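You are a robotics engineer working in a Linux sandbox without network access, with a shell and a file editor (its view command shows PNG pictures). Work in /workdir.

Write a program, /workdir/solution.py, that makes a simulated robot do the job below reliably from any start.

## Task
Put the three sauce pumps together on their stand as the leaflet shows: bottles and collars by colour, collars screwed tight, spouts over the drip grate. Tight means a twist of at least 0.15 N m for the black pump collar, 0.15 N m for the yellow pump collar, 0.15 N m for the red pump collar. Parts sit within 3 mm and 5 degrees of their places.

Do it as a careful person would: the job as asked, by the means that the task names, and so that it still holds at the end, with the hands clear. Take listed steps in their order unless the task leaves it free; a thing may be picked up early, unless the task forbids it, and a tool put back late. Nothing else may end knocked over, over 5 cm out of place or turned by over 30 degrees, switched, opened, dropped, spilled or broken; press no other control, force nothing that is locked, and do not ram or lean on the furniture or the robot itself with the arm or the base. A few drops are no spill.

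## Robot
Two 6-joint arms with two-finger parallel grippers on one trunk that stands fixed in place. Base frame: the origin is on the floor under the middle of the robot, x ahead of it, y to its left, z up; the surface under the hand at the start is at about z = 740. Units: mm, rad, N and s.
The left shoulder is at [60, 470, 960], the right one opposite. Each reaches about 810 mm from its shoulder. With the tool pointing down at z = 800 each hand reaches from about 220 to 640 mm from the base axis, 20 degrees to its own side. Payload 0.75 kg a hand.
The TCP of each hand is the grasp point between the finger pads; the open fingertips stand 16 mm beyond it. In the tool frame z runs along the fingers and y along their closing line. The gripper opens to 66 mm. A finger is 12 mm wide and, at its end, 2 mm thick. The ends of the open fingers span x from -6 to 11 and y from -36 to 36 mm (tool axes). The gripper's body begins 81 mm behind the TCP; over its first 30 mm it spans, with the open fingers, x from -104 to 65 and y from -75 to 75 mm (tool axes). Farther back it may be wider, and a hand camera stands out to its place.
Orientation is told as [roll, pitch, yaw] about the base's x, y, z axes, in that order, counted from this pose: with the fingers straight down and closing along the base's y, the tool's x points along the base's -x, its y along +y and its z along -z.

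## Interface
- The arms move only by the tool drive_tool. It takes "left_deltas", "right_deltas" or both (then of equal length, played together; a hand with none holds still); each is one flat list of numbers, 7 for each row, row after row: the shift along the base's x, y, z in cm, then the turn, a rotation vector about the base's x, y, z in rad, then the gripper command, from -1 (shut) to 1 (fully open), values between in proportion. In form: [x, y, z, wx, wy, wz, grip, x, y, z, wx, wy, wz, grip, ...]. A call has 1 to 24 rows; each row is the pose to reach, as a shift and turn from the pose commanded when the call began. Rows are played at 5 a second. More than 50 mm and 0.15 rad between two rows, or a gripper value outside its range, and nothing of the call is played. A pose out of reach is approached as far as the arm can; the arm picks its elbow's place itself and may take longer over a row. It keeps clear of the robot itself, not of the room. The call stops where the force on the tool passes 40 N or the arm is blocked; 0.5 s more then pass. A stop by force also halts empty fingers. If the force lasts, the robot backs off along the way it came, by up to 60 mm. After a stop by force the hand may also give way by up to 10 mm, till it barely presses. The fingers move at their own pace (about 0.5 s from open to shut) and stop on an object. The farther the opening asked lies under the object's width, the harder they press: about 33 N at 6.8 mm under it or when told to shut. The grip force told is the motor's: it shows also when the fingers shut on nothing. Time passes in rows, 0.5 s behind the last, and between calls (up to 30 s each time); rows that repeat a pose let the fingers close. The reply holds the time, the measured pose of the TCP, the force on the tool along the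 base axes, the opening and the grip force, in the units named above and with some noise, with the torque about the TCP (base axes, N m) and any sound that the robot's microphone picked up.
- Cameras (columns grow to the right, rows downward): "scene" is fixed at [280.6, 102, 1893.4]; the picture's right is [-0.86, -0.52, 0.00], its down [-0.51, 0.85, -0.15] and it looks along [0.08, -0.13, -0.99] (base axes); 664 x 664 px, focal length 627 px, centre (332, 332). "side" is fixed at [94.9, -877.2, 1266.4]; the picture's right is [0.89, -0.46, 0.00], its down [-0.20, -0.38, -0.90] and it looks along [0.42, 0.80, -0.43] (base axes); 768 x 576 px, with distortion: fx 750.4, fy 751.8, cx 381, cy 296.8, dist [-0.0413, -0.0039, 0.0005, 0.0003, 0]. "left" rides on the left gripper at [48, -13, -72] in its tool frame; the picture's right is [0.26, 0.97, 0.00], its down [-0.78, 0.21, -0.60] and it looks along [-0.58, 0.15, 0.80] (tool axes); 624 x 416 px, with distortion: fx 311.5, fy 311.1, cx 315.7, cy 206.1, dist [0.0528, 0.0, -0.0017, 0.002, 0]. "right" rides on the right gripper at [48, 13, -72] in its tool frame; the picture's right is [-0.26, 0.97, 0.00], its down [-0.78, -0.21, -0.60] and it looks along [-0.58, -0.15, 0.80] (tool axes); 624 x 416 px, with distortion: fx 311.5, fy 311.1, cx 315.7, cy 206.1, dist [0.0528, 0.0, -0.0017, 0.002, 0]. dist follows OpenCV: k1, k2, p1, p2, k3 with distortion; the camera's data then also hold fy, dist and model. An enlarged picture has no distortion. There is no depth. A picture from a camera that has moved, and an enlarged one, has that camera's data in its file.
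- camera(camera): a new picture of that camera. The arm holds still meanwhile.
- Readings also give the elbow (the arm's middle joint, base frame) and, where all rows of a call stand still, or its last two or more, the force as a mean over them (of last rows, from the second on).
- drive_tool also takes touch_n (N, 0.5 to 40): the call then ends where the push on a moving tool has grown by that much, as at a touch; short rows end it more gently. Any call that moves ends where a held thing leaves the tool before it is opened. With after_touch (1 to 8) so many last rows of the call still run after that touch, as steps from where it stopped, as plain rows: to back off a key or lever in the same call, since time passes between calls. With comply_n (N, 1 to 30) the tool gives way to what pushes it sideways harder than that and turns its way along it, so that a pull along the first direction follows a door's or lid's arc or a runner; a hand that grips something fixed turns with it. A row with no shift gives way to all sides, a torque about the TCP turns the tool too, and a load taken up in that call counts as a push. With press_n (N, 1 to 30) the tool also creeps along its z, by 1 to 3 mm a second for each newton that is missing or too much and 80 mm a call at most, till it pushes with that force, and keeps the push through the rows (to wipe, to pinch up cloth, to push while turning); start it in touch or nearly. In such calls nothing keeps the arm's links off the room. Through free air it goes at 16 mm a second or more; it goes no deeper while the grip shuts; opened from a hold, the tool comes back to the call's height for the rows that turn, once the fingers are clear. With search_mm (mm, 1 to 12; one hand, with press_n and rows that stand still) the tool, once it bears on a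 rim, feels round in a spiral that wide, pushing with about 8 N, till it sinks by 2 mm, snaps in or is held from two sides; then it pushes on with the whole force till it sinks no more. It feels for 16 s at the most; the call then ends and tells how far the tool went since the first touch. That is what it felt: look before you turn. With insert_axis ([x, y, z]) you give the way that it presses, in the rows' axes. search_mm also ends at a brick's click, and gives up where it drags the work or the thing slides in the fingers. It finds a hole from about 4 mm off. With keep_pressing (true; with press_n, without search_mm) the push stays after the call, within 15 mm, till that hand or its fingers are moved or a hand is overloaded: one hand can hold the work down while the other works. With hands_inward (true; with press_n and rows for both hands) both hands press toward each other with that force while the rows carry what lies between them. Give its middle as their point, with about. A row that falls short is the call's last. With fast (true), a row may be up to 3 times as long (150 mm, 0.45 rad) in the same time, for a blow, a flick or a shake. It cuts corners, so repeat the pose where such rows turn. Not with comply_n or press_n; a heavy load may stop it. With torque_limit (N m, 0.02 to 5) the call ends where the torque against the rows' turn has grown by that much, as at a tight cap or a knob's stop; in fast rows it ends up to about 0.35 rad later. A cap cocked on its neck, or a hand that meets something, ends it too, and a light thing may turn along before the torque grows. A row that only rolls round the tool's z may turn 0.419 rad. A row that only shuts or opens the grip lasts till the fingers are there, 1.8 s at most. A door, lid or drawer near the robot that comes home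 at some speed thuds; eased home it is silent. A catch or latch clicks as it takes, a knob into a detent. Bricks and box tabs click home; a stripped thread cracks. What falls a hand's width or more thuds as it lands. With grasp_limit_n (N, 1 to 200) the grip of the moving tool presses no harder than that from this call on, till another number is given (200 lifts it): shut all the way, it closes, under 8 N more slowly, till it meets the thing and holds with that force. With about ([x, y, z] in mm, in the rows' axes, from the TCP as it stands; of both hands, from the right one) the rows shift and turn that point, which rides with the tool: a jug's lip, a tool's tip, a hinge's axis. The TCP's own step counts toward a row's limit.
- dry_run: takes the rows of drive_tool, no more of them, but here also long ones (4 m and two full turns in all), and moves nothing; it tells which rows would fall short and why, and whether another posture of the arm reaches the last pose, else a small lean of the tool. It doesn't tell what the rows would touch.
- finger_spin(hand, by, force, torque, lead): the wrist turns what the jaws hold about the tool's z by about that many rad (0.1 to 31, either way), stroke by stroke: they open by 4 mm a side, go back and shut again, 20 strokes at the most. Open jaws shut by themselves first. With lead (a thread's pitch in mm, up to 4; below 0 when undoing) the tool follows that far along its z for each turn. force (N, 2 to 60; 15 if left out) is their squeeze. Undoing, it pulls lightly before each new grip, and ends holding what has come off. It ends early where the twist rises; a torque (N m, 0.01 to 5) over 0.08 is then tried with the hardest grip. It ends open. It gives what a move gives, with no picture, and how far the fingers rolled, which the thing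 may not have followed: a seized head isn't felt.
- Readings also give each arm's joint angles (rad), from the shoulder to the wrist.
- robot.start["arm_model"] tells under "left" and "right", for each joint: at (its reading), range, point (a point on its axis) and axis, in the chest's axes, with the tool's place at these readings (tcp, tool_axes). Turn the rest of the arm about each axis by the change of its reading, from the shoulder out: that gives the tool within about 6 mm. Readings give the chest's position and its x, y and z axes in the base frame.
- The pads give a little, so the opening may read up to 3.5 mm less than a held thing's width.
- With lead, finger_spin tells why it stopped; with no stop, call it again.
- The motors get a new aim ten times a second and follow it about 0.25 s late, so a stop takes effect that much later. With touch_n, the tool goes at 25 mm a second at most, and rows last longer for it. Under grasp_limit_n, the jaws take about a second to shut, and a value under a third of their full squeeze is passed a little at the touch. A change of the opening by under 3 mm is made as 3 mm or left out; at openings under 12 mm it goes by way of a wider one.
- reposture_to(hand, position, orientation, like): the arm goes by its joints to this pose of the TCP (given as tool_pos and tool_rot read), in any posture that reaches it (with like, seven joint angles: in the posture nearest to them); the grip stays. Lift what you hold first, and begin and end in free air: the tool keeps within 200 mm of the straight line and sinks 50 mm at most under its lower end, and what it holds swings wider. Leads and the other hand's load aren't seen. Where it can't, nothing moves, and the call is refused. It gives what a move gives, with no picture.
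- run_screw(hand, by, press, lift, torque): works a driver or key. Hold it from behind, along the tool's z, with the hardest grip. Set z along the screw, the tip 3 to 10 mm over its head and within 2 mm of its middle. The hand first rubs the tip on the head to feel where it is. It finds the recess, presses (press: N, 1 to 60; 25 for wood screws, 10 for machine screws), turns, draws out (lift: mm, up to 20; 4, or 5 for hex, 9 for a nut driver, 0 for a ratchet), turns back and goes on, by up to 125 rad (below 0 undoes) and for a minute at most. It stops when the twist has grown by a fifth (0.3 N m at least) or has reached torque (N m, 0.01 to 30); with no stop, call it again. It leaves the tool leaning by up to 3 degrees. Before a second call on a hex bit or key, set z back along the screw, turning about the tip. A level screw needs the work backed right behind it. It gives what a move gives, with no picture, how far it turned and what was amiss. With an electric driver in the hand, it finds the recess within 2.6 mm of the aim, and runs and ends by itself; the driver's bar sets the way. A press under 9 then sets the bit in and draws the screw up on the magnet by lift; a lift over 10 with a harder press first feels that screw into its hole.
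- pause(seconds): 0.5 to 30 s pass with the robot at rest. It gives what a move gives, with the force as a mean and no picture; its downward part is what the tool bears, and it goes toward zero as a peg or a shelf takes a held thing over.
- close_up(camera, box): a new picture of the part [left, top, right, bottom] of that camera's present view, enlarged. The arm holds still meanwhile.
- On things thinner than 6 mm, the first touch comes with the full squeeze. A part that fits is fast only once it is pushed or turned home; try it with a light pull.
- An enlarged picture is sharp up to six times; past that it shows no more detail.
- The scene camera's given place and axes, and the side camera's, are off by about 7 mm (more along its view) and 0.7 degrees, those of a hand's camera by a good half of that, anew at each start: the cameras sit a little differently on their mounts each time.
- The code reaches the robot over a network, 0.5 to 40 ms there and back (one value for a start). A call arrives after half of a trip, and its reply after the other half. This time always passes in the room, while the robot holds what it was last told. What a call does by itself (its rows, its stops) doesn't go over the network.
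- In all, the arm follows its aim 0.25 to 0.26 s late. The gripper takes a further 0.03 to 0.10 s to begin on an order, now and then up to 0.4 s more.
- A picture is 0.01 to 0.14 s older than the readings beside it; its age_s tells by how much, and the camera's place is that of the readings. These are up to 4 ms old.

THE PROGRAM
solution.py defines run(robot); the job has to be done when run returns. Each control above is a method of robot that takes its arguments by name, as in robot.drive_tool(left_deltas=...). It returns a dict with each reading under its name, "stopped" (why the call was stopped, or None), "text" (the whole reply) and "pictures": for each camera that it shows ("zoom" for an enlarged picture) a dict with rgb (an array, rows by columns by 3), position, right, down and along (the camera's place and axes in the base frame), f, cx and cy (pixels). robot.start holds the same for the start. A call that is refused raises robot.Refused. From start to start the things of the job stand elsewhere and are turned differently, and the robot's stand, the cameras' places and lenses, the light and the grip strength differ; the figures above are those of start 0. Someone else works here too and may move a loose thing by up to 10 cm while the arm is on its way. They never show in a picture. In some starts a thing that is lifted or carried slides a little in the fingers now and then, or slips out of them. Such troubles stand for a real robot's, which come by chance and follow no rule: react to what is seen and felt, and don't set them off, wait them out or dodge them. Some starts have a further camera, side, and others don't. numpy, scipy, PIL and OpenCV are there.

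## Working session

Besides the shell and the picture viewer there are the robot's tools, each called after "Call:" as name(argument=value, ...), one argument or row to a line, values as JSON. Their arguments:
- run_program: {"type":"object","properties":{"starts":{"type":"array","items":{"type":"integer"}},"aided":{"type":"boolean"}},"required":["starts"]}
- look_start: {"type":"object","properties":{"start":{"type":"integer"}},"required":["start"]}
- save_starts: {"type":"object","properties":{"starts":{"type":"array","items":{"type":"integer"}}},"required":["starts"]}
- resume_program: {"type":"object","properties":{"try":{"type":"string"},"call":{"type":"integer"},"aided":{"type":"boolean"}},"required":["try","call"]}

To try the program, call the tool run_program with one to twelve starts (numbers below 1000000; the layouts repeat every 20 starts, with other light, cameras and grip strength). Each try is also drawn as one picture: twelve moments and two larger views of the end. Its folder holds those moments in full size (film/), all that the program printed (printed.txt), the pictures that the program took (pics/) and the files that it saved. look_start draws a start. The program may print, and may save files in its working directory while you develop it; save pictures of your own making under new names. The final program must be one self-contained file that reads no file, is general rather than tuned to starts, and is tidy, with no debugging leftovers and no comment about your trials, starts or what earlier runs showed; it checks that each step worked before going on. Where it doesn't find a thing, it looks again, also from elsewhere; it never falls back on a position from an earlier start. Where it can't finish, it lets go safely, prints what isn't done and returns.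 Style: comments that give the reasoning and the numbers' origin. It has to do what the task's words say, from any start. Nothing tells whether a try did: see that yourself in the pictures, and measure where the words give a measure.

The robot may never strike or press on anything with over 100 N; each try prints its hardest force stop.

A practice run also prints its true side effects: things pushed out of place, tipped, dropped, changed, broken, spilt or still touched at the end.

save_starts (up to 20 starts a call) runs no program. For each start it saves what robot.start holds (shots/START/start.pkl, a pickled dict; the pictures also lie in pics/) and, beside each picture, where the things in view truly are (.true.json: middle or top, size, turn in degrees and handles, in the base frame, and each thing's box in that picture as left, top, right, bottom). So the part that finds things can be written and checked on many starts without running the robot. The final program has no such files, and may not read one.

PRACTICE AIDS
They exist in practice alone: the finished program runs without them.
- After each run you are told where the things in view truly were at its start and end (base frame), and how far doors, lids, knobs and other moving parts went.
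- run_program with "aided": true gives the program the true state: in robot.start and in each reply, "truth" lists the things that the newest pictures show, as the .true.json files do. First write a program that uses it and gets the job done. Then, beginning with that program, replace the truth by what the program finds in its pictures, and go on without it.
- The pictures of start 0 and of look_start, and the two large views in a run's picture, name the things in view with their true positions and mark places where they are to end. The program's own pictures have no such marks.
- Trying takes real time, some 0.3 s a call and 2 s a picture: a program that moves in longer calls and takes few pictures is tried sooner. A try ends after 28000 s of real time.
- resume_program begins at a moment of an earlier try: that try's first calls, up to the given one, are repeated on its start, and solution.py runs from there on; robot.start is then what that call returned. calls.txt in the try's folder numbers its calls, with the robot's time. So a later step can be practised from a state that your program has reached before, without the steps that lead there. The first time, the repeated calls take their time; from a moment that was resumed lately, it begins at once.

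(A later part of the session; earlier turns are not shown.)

```bash
cd /workdir; ls; wc -l src/*; cat build.sh; cat dev/j1.py; cat dev/j4.py
```

```text
build.sh
dev
old
pics
runs
shots
solution.py
src
start0
   185 src/a_geometry.py
   170 src/b_shapes.py
   143 src/b_things.py
   403 src/c_vision.py
   286 src/d_arm.py
   175 src/e_calibration.py
   274 src/f_world.py
   300 src/g_planning.py
   339 src/h_handling.py
   312 src/i_fitting.py
   231 src/j_job.py
  2818 total
#!/bin/bash
# ./build.sh            -> final solution.py (dev lines stripped); ./build.sh exp.py -> dev solution with experiment
cd /workdir
cat src/*.py dev/devtools.py > dev/lib.py
if [ -z "$1" ]; then python3 dev/strip.py > solution.py; else cat dev/lib.py "$@" > solution.py; fi
python3 -m py_compile solution.py && rm -rf __pycache__
_note2=note; _troubles=[]
def note(*w):
    _note2(*w)
    if w and w[0]=='TROUBLE':
        _troubles.append(str(w[2]))
        if not isinstance(w[2],Trouble) or len(_troubles)>22 or _troubles[-7:].count(str(w[2]))>5: raise KeyboardInterrupt
def run(robot):
    job,_=begin(robot)
    try: job.do()
    except (Trouble,KeyboardInterrupt) as t: _note2('GIVEUP',t)
    job.leave(); note('END',[(k.name,p) for k,p in job.open_steps()]); verdict(job)
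_note2=note; CAP_CALLS=560
def note(*w):
    _note2(*w)
    if w and w[0]=='TROUBLE' and not isinstance(w[2],Trouble): raise KeyboardInterrupt
    if _robot and _robot.n>CAP_CALLS and w[0] not in('END','GIVEUP','X'): raise KeyboardInterrupt
def truth_now(job,arm,point):
    arm.picture(point,70)
    t=_robot.truth; R=job.world.stand.T[:3,:3].T
    near=lambda key:[i for i in t if key in i['name'] and norm(np.subtract(i['centre'],point)[:2])<45]
    a,b,h=near('barrel'),near('bottle'),near('head')
    return (np.round(R@np.subtract(a[0]['centre'],b[0]['centre']),1)[:2].tolist() if a and b else None, b and b[0]['tilt'], a and a[0]['yaw'], h and (h[0]['tilt'],h[0]['yaw']))
def roll_for(arm,point,line,lean=0):
    return wrap(heading(forward(0,plumb(arm,point,0,lean))[:3,1])-heading(line),np.pi)
def snaps(job,pump):
    neck=job.world.seat(COLLAR,pump)[:3,3]; S=job.world.stand.T; collar=job.world.fitted(COLLAR,pump)
    arm=job.nearer_arm(neck,54)
    for axis in 0,1:
        roll=roll_for(arm,neck,S[:3,axis])
        job.planner.travel(arm,plumb(arm,neck+Z*(THREAD+27),roll))
        job.pictures_of(collar,[(arm,None)],job.hosts(COLLAR,pump),neck,neck,55)
        arm.close_in(forward(arm.base,plumb(arm,neck+Z*(THREAD+7),roll)),stride=3)
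        note('X','snap0',truth_now(job,arm,neck)); home=arm.tool
        for sign in 1,-1,1,1,-1,-1,1,-1:
            arm.relax()
            arm.grip(0,grasp_limit_n=6)
            arm.wiggle(np.outer([2.5,5,5],sign*S[:3,1])+(home-arm.tool)[:3,3]); moved=S[:3,:3].T@(arm.tool-home)[:3,3]
            arm.grip(54,grasp_limit_n=200)
            arm.wiggle(np.outer([.5,1,1],(home-arm.tool)[:3,3]))
            note('X','snap',axis,sign,moved,truth_now(job,arm,neck))
        arm.rise(20)
def cap_job(job,head,how,amount):
    seat,hosts=job.world.seat(HEAD,head.pump),job.hosts(HEAD,head.pump); cap=apply(seat,Z*48); S=job.world.stand.T
    arm=job.nearer_arm(cap,50)
    lean=np.clip((norm((cap-arm.base)[:2])-540)/200,0,0.17)
    roll=roll_for(arm,cap,S[:3,0],lean)
    job.planner.travel(arm,plumb(arm,cap+Z*22,roll,lean))
    def measure():
        T,score=job.locate(head,job.pictures_of(head,[(arm,None)],hosts,seat[:3,3],cap,70),(head.T,[1.2,1.2,3],3))
        return T,score,(round(score,2),apply(inverse(seat)@T,Z*53)-Z*53,np.degrees(rotvec((inverse(seat)@T)[:3,:3])))
    T,score,m=measure(); before=truth_now(job,arm,cap)
    high=(T-seat)[2,3]*(score>0.25)
    arm.close_in(forward(arm.base,plumb(arm,cap+Z*high,roll,lean)),stride=3)
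    arm.grip(0,grasp_limit_n=6); w=arm.width; t0=arm.tool
    if how=='shift': arm.wiggle(np.outer([.5,1,1],amount*S[:3,1]))
    else:
        tools=[turn_about(apply(seat,Z*21),rotation(-S[:3,0]*rad(amount)*k))@t0 for k in (.33,.66,1,1)]
        arm.way=np.zeros(6); arm.drive(arm.commands(arm.reached(arm.base,tools,arm.q)))
    g=gap(t0,arm.tool); held=truth_now(job,arm,cap)
    arm.grip(50,grasp_limit_n=200); arm.rise(25)
    note('X','cap',how,amount,w,'moved',S[:3,:3].T@g[:3],np.degrees(S[:3,:3].T@g[3:]),'saw',*m,'before',before[-1],'held',held[1],held[-1],'after',truth_now(job,arm,cap)[-1])
    return arm,cap
_grip=Arm.grip
def run(robot):
    global CAP_CALLS
    job,_=begin(robot)
    try:
        for action in job.prepare,job.take_stock: job.persist(action); checkpoint(job,action.__name__)
        pump=max(POCKETS,key=lambda p:job.world.seat(BOTTLE,p)[0,3])
        STEPS[:]=[(k,pump) for k in (BOTTLE,BARREL,SPRING,COLLAR,HEAD)]
        for kind,p in STEPS[:3]:
            job.planner.detours=0; job.persist(job.fit_part,kind,p); checkpoint(job,f'{kind.name}-{p}')
        def lay():
            while not job.world.fitted(COLLAR,pump): job.advance(COLLAR,pump)
        job.persist(lay); checkpoint(job,'laid'); CAP_CALLS=800
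        try: snaps(job,pump)
        except Trouble as t: note('X','failed',t); job.free_hands(False)
        _stroke=job.stroke
        def stroke(arm):
            tight=_stroke(arm)
            if not tight: arm.wiggle(np.outer([2.5,5,5],job.world.stand.T[:3,1]))
            return tight
        job.stroke=stroke
        for kind,p in STEPS[3:]:
            job.planner.detours=0; job.persist(job.fit_part,kind,p); checkpoint(job,f'{kind.name}-{p}')
        head=job.world.fitted(HEAD,pump); CAP_CALLS=900
        for how,amount in ('shift',8),('pitch',5),('shift',8),('shift',2.5),('shift',8),('pitch',7),('pitch',3):
            try: arm,cap=cap_job(job,head,how,amount)
            except Trouble as t: note('X','failed',t); job.free_hands(False)
        for k in range(4):
            _robot.pause(seconds=30); note('X','wait',truth_now(job,arm,cap))
    except (Trouble,KeyboardInterrupt) as t: _note2('GIVEUP',t)
    CAP_CALLS=1e9
    job.leave(); note('END',[(k.name,p) for k,p in job.open_steps()]); verdict(job)
```

```bash
cd /workdir; cat src/j_job.py
```

```text
# ---------------------------------------------------------------------------
# Screwing the collars, turning the spouts, and the job as a whole
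# ---------------------------------------------------------------------------

ROLL = np.eye(6)[5]
TIGHT = 0.3  # N m as read: the 0.15 asked for, and as much again for the wrist's friction and the noise
STEPS = [(GUTTER, None), (GRATE, None), *itertools.product((BOTTLE, BARREL, SPRING, COLLAR, HEAD), POCKETS)]


def plumb(arm, point, roll, lean=0.0):
    """The posture that has the fingertips about a point, from straight above or pointed outward by so much."""
    R = rotation(np.cross(unit((point - arm.base) * [1, 1, 0]), Z) * lean) @ DOWN
    return np.r_[posture(arm.base, pose(point - R[:, 2] * TIP[2], R))[:5], roll]


class Job(Fitter):
    def nearer_arm(self, point, opening):
        """The arm to turn something there; the other one makes room."""
        arm = min(self.arms.values(), key=lambda arm: norm((point - arm.base_at_stand)[:2]))
        arm.base, arm.opening = arm.base_at_stand, opening
        self.planner.park(self.planner.other(arm))
        return arm

    # -- the collars ---------------------------------------------------------

    def stroke(self, arm):
        """Roll the wrist through its range, following the thread down. It tells whether the collar
        came tight. Fingers that slip for long walk off the collar, so once the twist rises it goes
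        by single rows; wrist, pads and bottle take up one such row with about 0.4 N m."""
        width, rising = arm.width, False
        while arm.q[5] < 2.3:
            step = 0.13 * (ROLL + np.linalg.solve(jacobian(arm.q), np.r_[Z * -PITCH / (2 * np.pi), 0, 0, 0]))
            if rising:
                arm.drive([arm.motors + arm.lag + 0.1 * ROLL] * 3)
            else:
                with contextlib.suppress(Trouble):
                    arm.drive(list(arm.motors + arm.lag + np.arange(1, 11)[:, None] * step), torque_limit=0.15)
            twist = arm.reply[arm.hand + "_torque"][2]
            note("   turn", rising, round(arm.q[5], 2), twist, arm.lag[5:], arm.width, bool(arm.reply["stopped"]))
            if arm.width < width - 2:
                raise Trouble("the fingers slipped off the collar")
            if twist > TIGHT:
                return True
            rising = bool(arm.reply["stopped"]) or twist > 0.16
        return False

    def screw(self, collar):
        """Screw a collar down that lies on its neck, looking at it before each stroke. One that lies
        cocked is levelled by fingers that close softly along its lean; then it drops onto the thread."""
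        seat, hosts = self.world.seat(COLLAR, collar.pump), self.hosts(COLLAR, collar.pump)
        neck, tight, levellings = seat[:3, 3], False, 0
        arm = self.nearer_arm(neck, 54)
        self.planner.travel(arm, plumb(arm, neck + Z * (THREAD + 27), -2.6))
        for _ in range(10):
            pictures = self.pictures_of(collar, [(arm, None)], hosts, neck, neck, 55)
            T, score = self.locate(collar, pictures, *[(guess, [1.2, 1.2, 3], 3.3) for guess in (collar.T, shifted(seat, Z * THREAD))])
            note("check", "collar", round(score, 2), gap(seat, T) * [1, 1, 1, 57, 57, 57])
            if score < 0.25:
                if not collar.turned:
                    collar.lose()
                raise Trouble(f"the {collar.name} is not on its neck")
            collar.T, height, cocked = T, T[2, 3] - neck[2], angle(T[:3, 2], Z) > 0.13
            # A look from above tells the height to a few mm only; the turns that it took count too.
            if tight and height < (5.5 if collar.turned > 9 else 2.5):
                collar.T, collar.done = seat, True
                return
            levellings += cocked
            if levellings > 2 and not collar.turned:
                collar.loose_at(T)
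                raise Trouble(f"the {collar.name} lies cocked on its neck")
            roll = -2.6 + cocked * ((heading(arm.tool[:3, 1]) - heading(T[:3, 2]) + arm.q[5] + 2.6) % np.pi)
            arm.roll(roll)
            arm.close_in(forward(arm.base, plumb(arm, neck + Z * (np.clip(height, 0, THREAD + 3) + 7), roll)), stride=3)
            arm.grip(0, grasp_limit_n=3 if cocked else 17)
            tight = not cocked and 34 < arm.width < 38.2 and self.stroke(arm)
            collar.turned += (arm.q[5] - roll) * (arm.q[5] > roll + 0.1)
            arm.grip(54, grasp_limit_n=200)
            arm.rise(20)
            arm.make_sure()
        raise Trouble(f"the {collar.name} does not screw down")

    # -- the heads -----------------------------------------------------------

    def spout_turn(self, head):
        """The turn that brings a spout over the grate: the short way, unless another head is in that.
        The scene camera finds the cap first, and then the spout on its round about it."""
        seat = self.world.seat(HEAD, head.pump)
        self.planner.park(*self.arms.values())
        picture = self.scene.picture(apply(seat, Z * 53), 85)
        T = fit(CAP, seat, [picture], freedom([3, 3, 0.1], 0.001))
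        T = max((T @ pose(R=rz(a)) for a in np.arange(0, 2 * np.pi, 0.01)), key=lambda each: picture.agreement(SPOUT, each, [(CAP, T)]))
        T = polish(HEAD.shape, T, [picture], freedom([1, 1, 0.1], [0.03, 0.03, 0.02]))
        score, short = picture.agreement(SPOUT, T, [(CAP, T)]), wrap(heading(seat[:3, 0]) - heading(T[:3, 0]))
        note("check", "head", "spout", round(score, 2), round(np.degrees(short), 1))
        show("spout", [picture], [(HEAD.shape, T)])
        if score < 0.25:
            head.lose()
            raise Trouble(f"there is no head on the {head.pump} pump")
        head.T = seat @ pose(R=rz(-short))
        heads = [(part.shape, part.T) for part in self.world.parts if part.fitted and part.kind is HEAD and part is not head]
        free = all(clearance([(head.shape, seat @ pose(R=rz(-a)))], heads, 3) >= 3 for a in np.linspace(0, short, 25)[:-2])
        return short if free or abs(short) < 0.5 else short - np.sign(short) * 2 * np.pi

    def aim_spout(self, head):
        """The head turns freely, so a light grip on its cap does, and the hand may lean a little where
        the arm would else be stretched."""
        seat, hosts = self.world.seat(HEAD, head.pump), self.hosts(HEAD, head.pump)
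        cap = apply(seat, Z * 48)
        for _ in range(6):
            by = np.clip(self.spout_turn(head), -2.5, 2.5)
            if abs(by) < rad(1.8):
                head.done = True
                return
            arm = self.nearer_arm(cap, 50)
            lean = np.clip((norm((cap - arm.base)[:2]) - 550) / 200, 0, 0.13)
            roll = by / 2 + wrap(heading(forward(0, plumb(arm, cap, 0, lean))[:3, 1]) - heading(head.T[:3, 0]) - by / 2, np.pi)
            self.planner.travel(arm, plumb(arm, cap + Z * 22, roll, lean))
            T, score = self.locate(head, self.pictures_of(head, [(arm, None)], hosts, seat[:3, 3], cap, 70), (head.T, [1.2, 1.2, 3], 1.5))
            high = (T - seat)[2, 3] * (score > 0.25)
            arm.close_in(forward(arm.base, plumb(arm, cap + Z * high, roll, lean)), stride=3)
            arm.grip(0, grasp_limit_n=6)
            note("  cap", round(score, 2), round(high, 1), arm.width, round(lean, 2))
            if 23 < arm.width < 28:
                arm.roll(arm.q[5] - by)
                head.T = turn_about(cap, rz(by)) @ head.T
            arm.grip(50, grasp_limit_n=200)
            arm.rise(25)
        raise Trouble(f"the spout of the {head.pump} pump does not stay over the grate")

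    # -- the whole -----------------------------------------------------------

    def open_steps(self):
        parts = [(kind, pump, self.world and self.world.fitted(kind, pump)) for kind, pump in STEPS]
        return [(kind, pump) for kind, pump, part in parts if not (part and part.done)]

    def advance(self, kind, pump):
        """Do what comes next for this place."""
        part, holder = self.world.fitted(kind, pump), next((arm for arm in self.arms.values() if arm.load), None)
        if holder and holder.load.kind is kind and not part:
            self.insert(holder, pump)
        elif holder:
            self.put_aside(holder)
        elif not part:
            if STEPS.index((kind, pump)) <= 2:  # the first bottle ends all drawing
                self.place_stand(final=kind is BOTTLE)
            self.fetch(kind, pump)
        elif kind is COLLAR:
            self.screw(part)
        else:
            self.aim_spout(part)

    def fit_part(self, kind, pump):
        for _ in range(10):
            if (kind, pump) not in self.open_steps():
                return
            self.advance(*self.open_steps()[0])
        raise Trouble(f"the {kind.name} cannot be brought to its place")

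    def free_hands(self, keep):
        """After a mishap: let go of what is fixed or gone, and set a part down unless it is to be kept."""
        for arm in self.arms.values():
            arm.read(self.robot.pause(seconds=0.5))
            if arm.load and arm.width <= EMPTY:
                arm.load.T = arm.carried
                arm.load.lose()
                arm.load = None
            if arm.load and arm.load.kind is STAND:
                self.let_go(arm)
            elif arm.load:
                self.lift(arm)
                if not keep:
                    self.put_aside(arm)
            elif arm.opening < 5:
                arm.grip(min(arm.width + 14, OPEN), grasp_limit_n=200)
                self.draw_back(arm)

    def persist(self, action, *arguments):
        """Try an action again after each mishap. What is held is first kept, then kept while stock
        is taken, and the third time set down to be taken anew."""
        for attempt in range(16):
            try:
                if self.world:
                    self.planner.mishaps = attempt
                if self.world and attempt:
                    self.free_hands(keep=attempt % 3)
                    if attempt % 3 != 1 or not any(arm.load for arm in self.arms.values()):
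                        self.survey()
                return action(*arguments)
            except Exception as error:
                print(f"{action.__name__}: {error}")
                note("TROUBLE", action.__name__, error)
        raise Trouble("it went wrong time after time")

    def review(self):
        """A head may have been turned while its neighbour was fitted."""
        for pump in POCKETS:
            head = self.world.fitted(HEAD, pump)
            if head and abs(self.spout_turn(head)) > rad(2.5):
                head.done = False

    def do(self):
        for action in self.prepare, self.take_stock:
            self.persist(action)
            checkpoint(self, action.__name__)
        for _ in range(3):
            for kind, pump in self.open_steps():
                self.planner.detours = 0
                self.persist(self.fit_part, kind, pump)
                checkpoint(self, f"{kind.name}-{pump}")
            self.persist(self.review)
            if not self.open_steps():
                return

    def leave(self):
        for attempt in range(3):
                self.free_hands(keep=False)
                return self.planner.park(*self.arms.values())


def run(robot):
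    job = Job(robot)
    try:
        job.do()
    except Trouble as trouble:
        print(f"Giving up: {trouble}.")
    job.leave()
    left = [kind.name + f" ({pump} pump)" * bool(pump) for kind, pump in job.open_steps()]
    print("Not done: " + ", ".join(left) if left else "The three pumps are together on their stand.")
```

```bash
cd /workdir; cat src/i_fitting.py
```

```text
# ---------------------------------------------------------------------------
# Fitting the parts. The clearances are about half a millimetre, so the held
# part and its opening are seen together by both hands' cameras, from two sides.
# ---------------------------------------------------------------------------

# How wide (radius, mm) the floor of a barrel shows through a spring in it: 3.2 to 3.7, against 5 and more without.
CORE = 2.8, 4.4


def seated(kind, T, seat):
    """Whether a pose is the seat, as far as pictures tell. Whatever rests on a rim instead stands
    higher by its mouth, 4 mm or more. A collar need only lie on its neck, to be screwed down."""
    foot = kind.shape.corners[kind.shape.corners[:, 2] < 3]
    rise = (apply(T, foot) - apply(seat, foot))[:, 2].max()
    aside = norm((apply(T, Z * kind.mouth) - apply(seat, Z * kind.mouth))[:2])
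    note("  seated", round(rise, 1), round(aside, 1))
    return aside < 4.5 and -5 < rise < {GUTTER: 2.9, GRATE: 2.9, BARREL: 5, COLLAR: THREAD + 11, HEAD: 7}.get(kind, 4)


def slid(kind, T, pictures):
    """How far along its length a long part lies from where its sides fit. Another place must be clearly better."""
    return max(range(-100, 101), key=lambda mm: np.mean([picture.agreement(kind.token, T @ pose(X * mm)) for picture in pictures])
               + 0.2 * (abs(mm) <= 2))


class Fitter(Handler):
    def hosts(self, kind, pump):
        """What a part goes into; the first is the easier to see."""
        world = self.world
        below = {GUTTER: [], GRATE: [GUTTER], BOTTLE: [], BARREL: [BOTTLE], SPRING: [BOTTLE, BARREL],
                 COLLAR: [BOTTLE], HEAD: [BOTTLE, COLLAR]}[kind]
        return [world.stand] * (BOTTLE not in below) + [world.fitted(k, pump) for k in below]

    def targets(self, kind, pump):
        """The highest poses in which the part may be let go."""
        poses = shifted(self.world.seat(kind, pump) @ kind.turns(free=kind is HEAD), Z * (kind.mouth - kind.entry))
        if kind is HEAD:
            heads = [(part.shape, part.T) for part in self.world.parts if part.fitted and part.kind is HEAD]
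            poses = poses[[clearance([(kind.shape, shifted(T, Z * -10))], heads, 8) >= 8 for T in poses]]
        return poses

    def pictures_of(self, part, lookers, hosts, mouth, point, half):
        """Registered pictures by these arms, each given with the posture to look from (None: as it stands)."""
        pictures = {}
        for looker, q in sorted(lookers, key=lambda view: view[1] is not None and norm(view[0].q - view[1])):
            with contextlib.suppress(NoWay):
                if q is not None and np.abs(looker.q - q).max() > 0.1:
                    self.planner.travel(looker, q)
                if picture := self.registered(looker, hosts, mouth, point, half):
                    pictures[picture] = looker
        if not pictures:
            raise Trouble(f"the {hosts[0].name} is not where it was")
        for picture, looker in pictures.items():
            # The gutter's shape is solid, and would hide the grate that lies in it.
            picture.blockers += self.in_the_way(looker, part, *hosts[1:] * (part.kind is GRATE))
        return list(pictures)

    def locate(self, part, pictures, *tries):
        """The part's pose, and how well it fits the picture that shows it best. A try is a guess, and the
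        shift and swing (mm) that it is sought within; they are made in turn, till one fits well."""
        kind, fits = part.kind, []
        for guess, shift, swing in tries:
            spread = looseness(kind, guess, shift, swing)
            T = untwisted(kind, fit(kind.landmark, guess, pictures, spread), guess)
            if kind is GUTTER and len(pictures) > 1 and abs(mm := slid(kind, T, pictures)) > 2:
                T = fit(kind.landmark, T @ pose(X * mm), pictures, spread / 2)
            scores = np.array([[picture.agreement(shape, T) for picture in pictures] for shape in (kind.landmark, kind.token)])
            fits.append((T, scores.max(1).min()))
            note("  locate", part.name, scores.ravel(), gap(guess, T) * [1, 1, 1, 57, 57, 57])
            if fits[-1][1] > 0.38:
                break
        show("locate", pictures, [(kind.landmark, max(fits, key=lambda f: f[1])[0])])
        return max(fits, key=lambda f: f[1])

    def sight(self, arm, lookers, hosts, seat, slack):
        """Find how the held part stands to the opening that it goes into. If it is not where
        it should be, it may have slid in the fingers, and is sought farther."""
        part = arm.load
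        mouth, middle = seat[:3, 3] + Z * part.kind.mouth, apply(arm.carried, part.shape.middle)
        half = max(norm(middle - mouth) / 2 + part.shape.radius * 0.8 + 10, 45) * (1.5 if part.kind in (BOTTLE, *LONG) else 1)
        pictures = self.pictures_of(part, lookers, hosts, mouth, (mouth + middle) / 2, half)
        T, score = self.locate(part, pictures, *[(arm.carried, mm, min(mm, part.shape.radius * tilt))
                                                 for mm, tilt in ((slack, 0.12), (4, 0.15), (7, 0.3))])
        if score < 0.25:
            raise Trouble(f"the {part.name} is not in the fingers as it was")
        arm.grasp = inverse(T) @ arm.tool
        note("sight", part.name, "to seat", gap(T, seat) * [1, 1, 1, 57, 57, 57])

    def lookers_for(self, arm, hosts, mouth, marks, distance):
        """Two views of these points, as near to a right angle as can be. The holding hand's own is
        one, if it shows the hosts; under a hand that lies level it does not."""
        observer = self.planner.other(arm)
        lookers, eye = [(arm, None)] * bool(self.registered(arm, hosts, mouth, mouth, 70)), (arm.tool @ arm.mount)[:3, 3]
        for _ in range(2 - len(lookers)):
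            q, cost = self.planner.viewpoint(observer, marks, distance, 1.1, unit((mouth - eye) * [1, 1, 0]))
            note("observer", cost)
            if q is not None:
                lookers.append((observer, q))
                eye = (forward(observer.base, q) @ observer.mount)[:3, 3]
        return lookers

    def insert(self, arm, pump):
        world, planner, part = self.world, self.planner, arm.load
        kind, hosts = part.kind, self.hosts(part.kind, pump)
        for each in self.arms.values():
            each.base = each.base_at_stand
        targets = self.targets(kind, pump)
        turns = np.array([angle(T[:3, 0], world.stand.T[:3, 0]) for T in targets])
        target = planner.best_target(arm, targets, kind.entry + 20, 0.2 * turns * (kind is HEAD))
        if target is None:
            raise Trouble(f"the {part.name} cannot be put in as it is held")
        if target[2, 2] < 0:  # a spring's ends are alike, so the lower one is called its foot
            flip = pose(2 * part.shape.middle, rx(np.pi))
            target, arm.grasp = target @ flip, flip @ arm.grasp
        seat = shifted(target, Z * (kind.entry - kind.mouth))
        over = shifted(seat, Z * kind.mouth)
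        planner.travel(arm, posture(arm.base, shifted(over, Z * 20) @ arm.grasp))
        foot = part.shape.corners[part.shape.corners[:, 2] < 3][::3]
        marks = np.vstack([apply(shifted(over, Z * up), foot) for up in (2, 10)])
        lookers = self.lookers_for(arm, hosts, over[:3, 3], marks, 170 + part.shape.radius / 2)
        checkpoint(self, "above", arm=arm.hand, pump=pump, seat=seat, lookers=[(a.hand, q) for a, q in lookers], foot=foot)
        self.put_in(arm, lookers, pump, seat, foot)

    def put_in(self, arm, lookers, pump, seat, foot):
        """Look, close in and go down; a part that lands on the rim is lifted, and it starts over."""
        world, planner, part = self.world, self.planner, arm.load
        kind, hosts = part.kind, self.hosts(part.kind, pump)
        over = shifted(seat, Z * kind.mouth)

        def lower(goal, **options):
            return arm.close_in(goal @ arm.grasp, apply(inverse(arm.grasp), foot.mean(0)), **options)

        def sunk():
            self.sight(arm, lookers, hosts, seat, 1.5)
            note("  depth", round(kind.mouth - (apply(arm.carried, foot) - apply(seat, foot))[:, 2].mean(), 1))
            return kind.mouth - (apply(arm.carried, foot) - apply(seat, foot))[:, 2].mean()

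        for attempt in range(8):
            self.sight(arm, lookers, hosts, seat, 3 if attempt == 0 else 2)
            miss = gap(arm.carried, shifted(over, Z * 21))
            if norm(miss[:3]) > 5 or norm(miss[3:]) > 0.08:
                arm.straight(shifted(over, Z * 21) @ arm.grasp, pace=0.4)
            lower(shifted(over, Z * (16 if kind in LONG else 12)), stride=4)
            self.sight(arm, lookers, hosts, seat, 1.2)
            if kind in LONG:
                self.hook_in(arm, seat)
                break
            # It is let go as low as the fingers can come.
            height = next((h for h in np.arange((THREAD - 1.5) * (kind is COLLAR), kind.mouth - kind.entry) if planner.hand_fits(
                arm, shifted(seat, Z * h) @ arm.grasp, min(arm.width + 8, OPEN), world.shapes(part))), kind.mouth - kind.entry)
            goal = shifted(seat, Z * height)
            TRACE.clear()
            left = lower(goal, stride=5 if kind is BARREL else 2, touch=kind.mouth - height + 2)
            note("  down", round(left, 1), [(*(t[:3] + Z * (height - kind.mouth)).round(1).tolist(), round(float(t[-1]))) for t in TRACE])
            if kind is COLLAR:
                # On the neck's rim it has 6.5 mm left to go, on the thread 1.5. It is rubbed along the row of
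                # bottles: a barrel pushed to the back of its play would let the head lean by 6 degrees, not 4.
                for turn in 0, np.pi, 0.4, np.pi - 0.4, -0.4, np.pi + 0.4:
                    if left > 4.6:
                        self.rub(arm, rz(turn) @ world.stand.T[:3, 0])
                        left = lower(goal, stride=1.5, touch=10)
                        note("  rub", round(left, 1), arm.pressing)
                if left <= 4.6:
                    break
            depth = sunk()
            for turn in (0, 0.5, -0.5) * (kind is not COLLAR):
                if depth < kind.entry - 1.7:
                    miss = (apply(seat, foot) - apply(arm.carried, foot)).mean(0) * [1, 1, 0]
                    if norm(miss) > 6:
                        break
                    # Once it is past the rim it only rubs on the walls, and is pushed harder.
                    if kind is BOTTLE or depth < 3:
                        self.rub(arm, rz(turn) @ unit(miss), norm(miss))
                    left = lower(goal, stride=2, touch=(kind.mouth + 5) * (depth < 3))
                    note("  rub", round(left, 1), miss)
                    depth = sunk()
            if depth > kind.entry - 1.7:
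                break
            arm.lift(22 + max(depth, 0))
        else:
            raise Trouble(f"the {part.name} does not go in")
        checkpoint(self, "in", arm=arm.hand, pump=pump, seat=seat, lookers=[(a.hand, q) for a, q in lookers], foot=foot)
        self.let_go(arm, sweep=kind in LONG)
        self.check(part, lookers, pump, seat)

    def rub(self, arm, way, miss=0.0):
        """Slide a part that has landed on a rim, miss short of its opening, over it with a push of about 6 N. A
        bottle goes round twice and is turned to and fro. Other parts go there and back by more, because
        the top of the bottle under them gives by 4 mm before they slide."""
        arm.relax()
        if arm.load.kind is BOTTLE:
            phases = np.linspace(0, 4 * np.pi, 19)
            shifts = [way * miss + 2.2 * rz(phase) @ way for phase in phases]
            arm.wiggle(np.array([*shifts, way * miss, way * miss]) - 3 * Z, np.r_[0.04 * np.sin(1.5 * phases), 0, 0])
        else:
            arm.wiggle(np.outer(np.array([0, 2.5, 5, 7.5, 7.5, 5, 2.5, 0, -2, -4, -6, -6, -3, 0, 0]) + miss, way) - 3 * Z)

    def hook_in(self, arm, seat):
        """A long part's place is seen well across it but poorly along it. So the end that the
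        camera sees goes in first, 4 mm short, and is slid against the end of the opening. A light
        grip lets the part swivel when that end lands, so that it does not bend the wrist aside."""
        kind = arm.load.kind
        ahead = -seat[:3, 0] * np.sign(seat[:3, 0] @ arm.tool[:3, 0])
        tilted = shifted(turn_about(seat[:3, 3], rotation(np.cross(Z, ahead) * (kind.mouth + 1.5) / kind.shape.half[0])) @ seat, -4 * ahead)
        arm.close_in(shifted(tilted, Z * (2 * kind.mouth + 3)) @ arm.grasp, stride=1.5)
        note("  hook", gap(arm.carried, tilted) * [1, 1, 1, 57, 57, 57])
        arm.grip(0, grasp_limit_n=5)
        arm.close_in(shifted(tilted, Z * kind.mouth) @ arm.grasp, stride=2, touch=kind.mouth)
        left = arm.close_in(shifted(tilted, Z * kind.mouth + 9 * ahead) @ arm.grasp, way=ahead, stride=2, touch=3)
        if left < 0.7 and arm.pressing @ ahead < 2.5:  # it has met no end, so it rides on a rim and has gone too far
            note("  overshot")
            arm.close_in(shifted(tilted, Z * kind.mouth + 5 * ahead) @ arm.grasp, way=-ahead, stride=2)
        note("  slid", gap(arm.carried, seat) * [1, 1, 1, 57, 57, 57], arm.width)

    def check(self, part, lookers, pump, seat):
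        """Look whether a part that has been let go is in its seat, or still up where it was."""
        kind, top = part.kind, apply(seat, part.shape.middle) + Z * part.shape.half[2] * 0.6
        pictures = self.pictures_of(part, lookers, self.hosts(kind, pump), top, top, max(part.shape.radius + 10, 45))
        guesses = [shifted(seat, Z * THREAD * (kind is COLLAR))] * (kind is not SPRING) + [part.T]
        T, score = self.locate(part, pictures, *[(guess, [1.5, 1.5, 4], min(3, part.shape.radius * 0.13)) for guess in guesses])
        note("check", part.name, round(score, 2), gap(seat, T) * [1, 1, 1, 57, 57, 57])
        # A spring that is down shows from above only.
        if kind is SPRING and (T[2, 3] < seat[2, 3] + 15 or min(picture.agreement(kind.token, T) for picture in pictures) < 0.25):
            T, score = seat, float(CORE[0] < self.floor_shown(pump) < CORE[1])
        if score < 0.25:
            part.lose()
            raise Trouble(f"the {part.name} has not stayed where it was put")
        part.loose_at(T)
        if not self.accept(part, pump, seat):
            if kind is GRATE and self.planner.mishaps % 3 == 2:  # then it may be the gutter that is not down
                gutter = self.world.fitted(GUTTER)
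                gutter.loose_at(gutter.T)
            raise Trouble(f"the {part.name} is not down in its place")

    def accept(self, part, pump, seat):
        """Book a part as fitted, if it is in its seat."""
        if seated(part.kind, part.T, seat):
            part.fitted, part.pump, part.done = True, pump, part.kind not in (COLLAR, HEAD)
            if part.done:
                part.T = min(seat @ part.kind.turns(), key=lambda T: norm(gap(T, part.T)[3:]))
        return part.fitted

    def floor_shown(self, pump):
        """Look straight down a barrel's bore, whose floor is darker than all else there, and tell
        the radius of the largest disc of that floor that shows."""
        hosts = self.hosts(SPRING, pump)
        mouth = self.world.seat(SPRING, pump)[:3, 3] + Z * SPRING.mouth
        for arm in sorted(self.arms.values(), key=lambda arm: norm(mouth - arm.base)):
            self.planner.park(self.planner.other(arm))
            if (q := self.planner.viewpoint(arm, mouth + ring(3, 6)[::4], 130, 0, steep=True)[0]) is not None:
                break
        else:
            raise Trouble(f"no hand can look into the barrel of the {pump} pump")
        self.planner.travel(arm, q)
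        picture = self.registered(arm, hosts, mouth, mouth, 45) or arm.picture(mouth, 45)
        grey, cells = picture.soft.mean(2) + 5, np.arange(-9, 9, 0.2)
        floor = mouth + block(cells, cells, [-SPRING.mouth]).reshape(len(cells), -1, 3)
        through = norm(picture.on_plane(picture.pixels(floor), mouth) - mouth, axis=-1) < 7
        level = cv2.medianBlur(picture.at(grey, floor), 5)
        # The floor has a tenth to a fifth of the flange's brightness, and the walls at least half as much again.
        dark = level < min(1.45 * np.percentile(level[through], 10), 0.4 * np.median(picture.at(grey, mouth + ring(0, 10))))
        radius = 0.2 * cv2.distanceTransform(np.pad(np.uint8(through & dark), 1), cv2.DIST_L2, 5).max()
        note("  floor", pump, round(angle(picture.eye - mouth, Z), 2), round(radius, 1))
        show("bore", [picture], [(FLANGE, hosts[-1].T)])
        return radius

    def spring_astray(self, springs, pump):
        """After a mishap a spring may have got into a barrel unseen, or lie on it. It is the one
        that is missing, or that was put next to there, or that the scene camera is least sure of."""
        seat, shown = self.world.seat(SPRING, pump), self.floor_shown(pump)
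        if shown < CORE[1]:
            spring = min(springs, key=lambda part: 0 if part.T is None else min(norm((part.T - seat)[:2, 3]) / 100, 0.4 + part.score))
            top = shifted(seat, Z * SPRING.mouth)
            if shown > CORE[0]:
                spring.loose_at(seat)
                self.accept(spring, pump, seat)
            elif spring.T is None or norm(spring.middle - top[:3, 3]) > 20:
                spring.loose_at(top)
                spring.guesses += [top @ pose(6 * Z, rz(a) @ ry(np.pi / 2)) @ pose(-spring.shape.middle) for a in np.arange(0, 3, 0.5)]

    def fetch(self, kind, pump):
        """Take the handiest part for this place; one that no hand can bring there as it lies is laid down otherwise."""
        world, planner = self.world, self.planner
        parts = [part for part in world.parts if part.kind is kind and not part.fitted and part.colour in (None, pump)]
        if kind is SPRING and planner.mishaps:
            self.spring_astray(parts, pump)
            if world.fitted(kind, pump):
                return
        seat, lost = world.seat(kind, pump), [part for part in parts if part.T is None]
        if lost == parts:
            self.look_around(parts[0])
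        parts = [part for part in parts if part.T is not None]
        # One that has stuck on its way in is in the way of any other.
        parts = [part for part in parts if norm((part.T - seat)[:2, 3]) < 20] or parts
        targets, lift = self.targets(kind, pump), kind.entry + 20
        # Where none can be brought as it lies, they get their turns, the nearest first.
        parts.sort(key=lambda part: min(norm(part.middle - arm.base) for arm in self.arms.values()))
        parts = list(np.roll(parts, -planner.mishaps))
        plans = [planner.direct(part, targets, lift) for part in parts]
        note("plans", [p and (p.arm.hand, round(float(p.cost), 2)) for p in plans])
        part, plan = min(zip(parts, plans), key=lambda pair: pair[1].cost if pair[1] else np.inf)
        pictures = self.look_at(part, [plan.arm] if plan else self.arms.values())
        # A long part with one end up looks nearly right, so it does not get a second verdict at once.
        if norm((part.T - seat)[:2, 3]) < 20 and (kind not in LONG or planner.mishaps > 3) and self.accept(part, pump, seat):
            return
        if plan := planner.direct(part, targets, lift):
            self.take(plan, pictures)
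            self.lift(plan.arm)
        else:
            self.regrasp(part, targets, lift, pictures=pictures)
```

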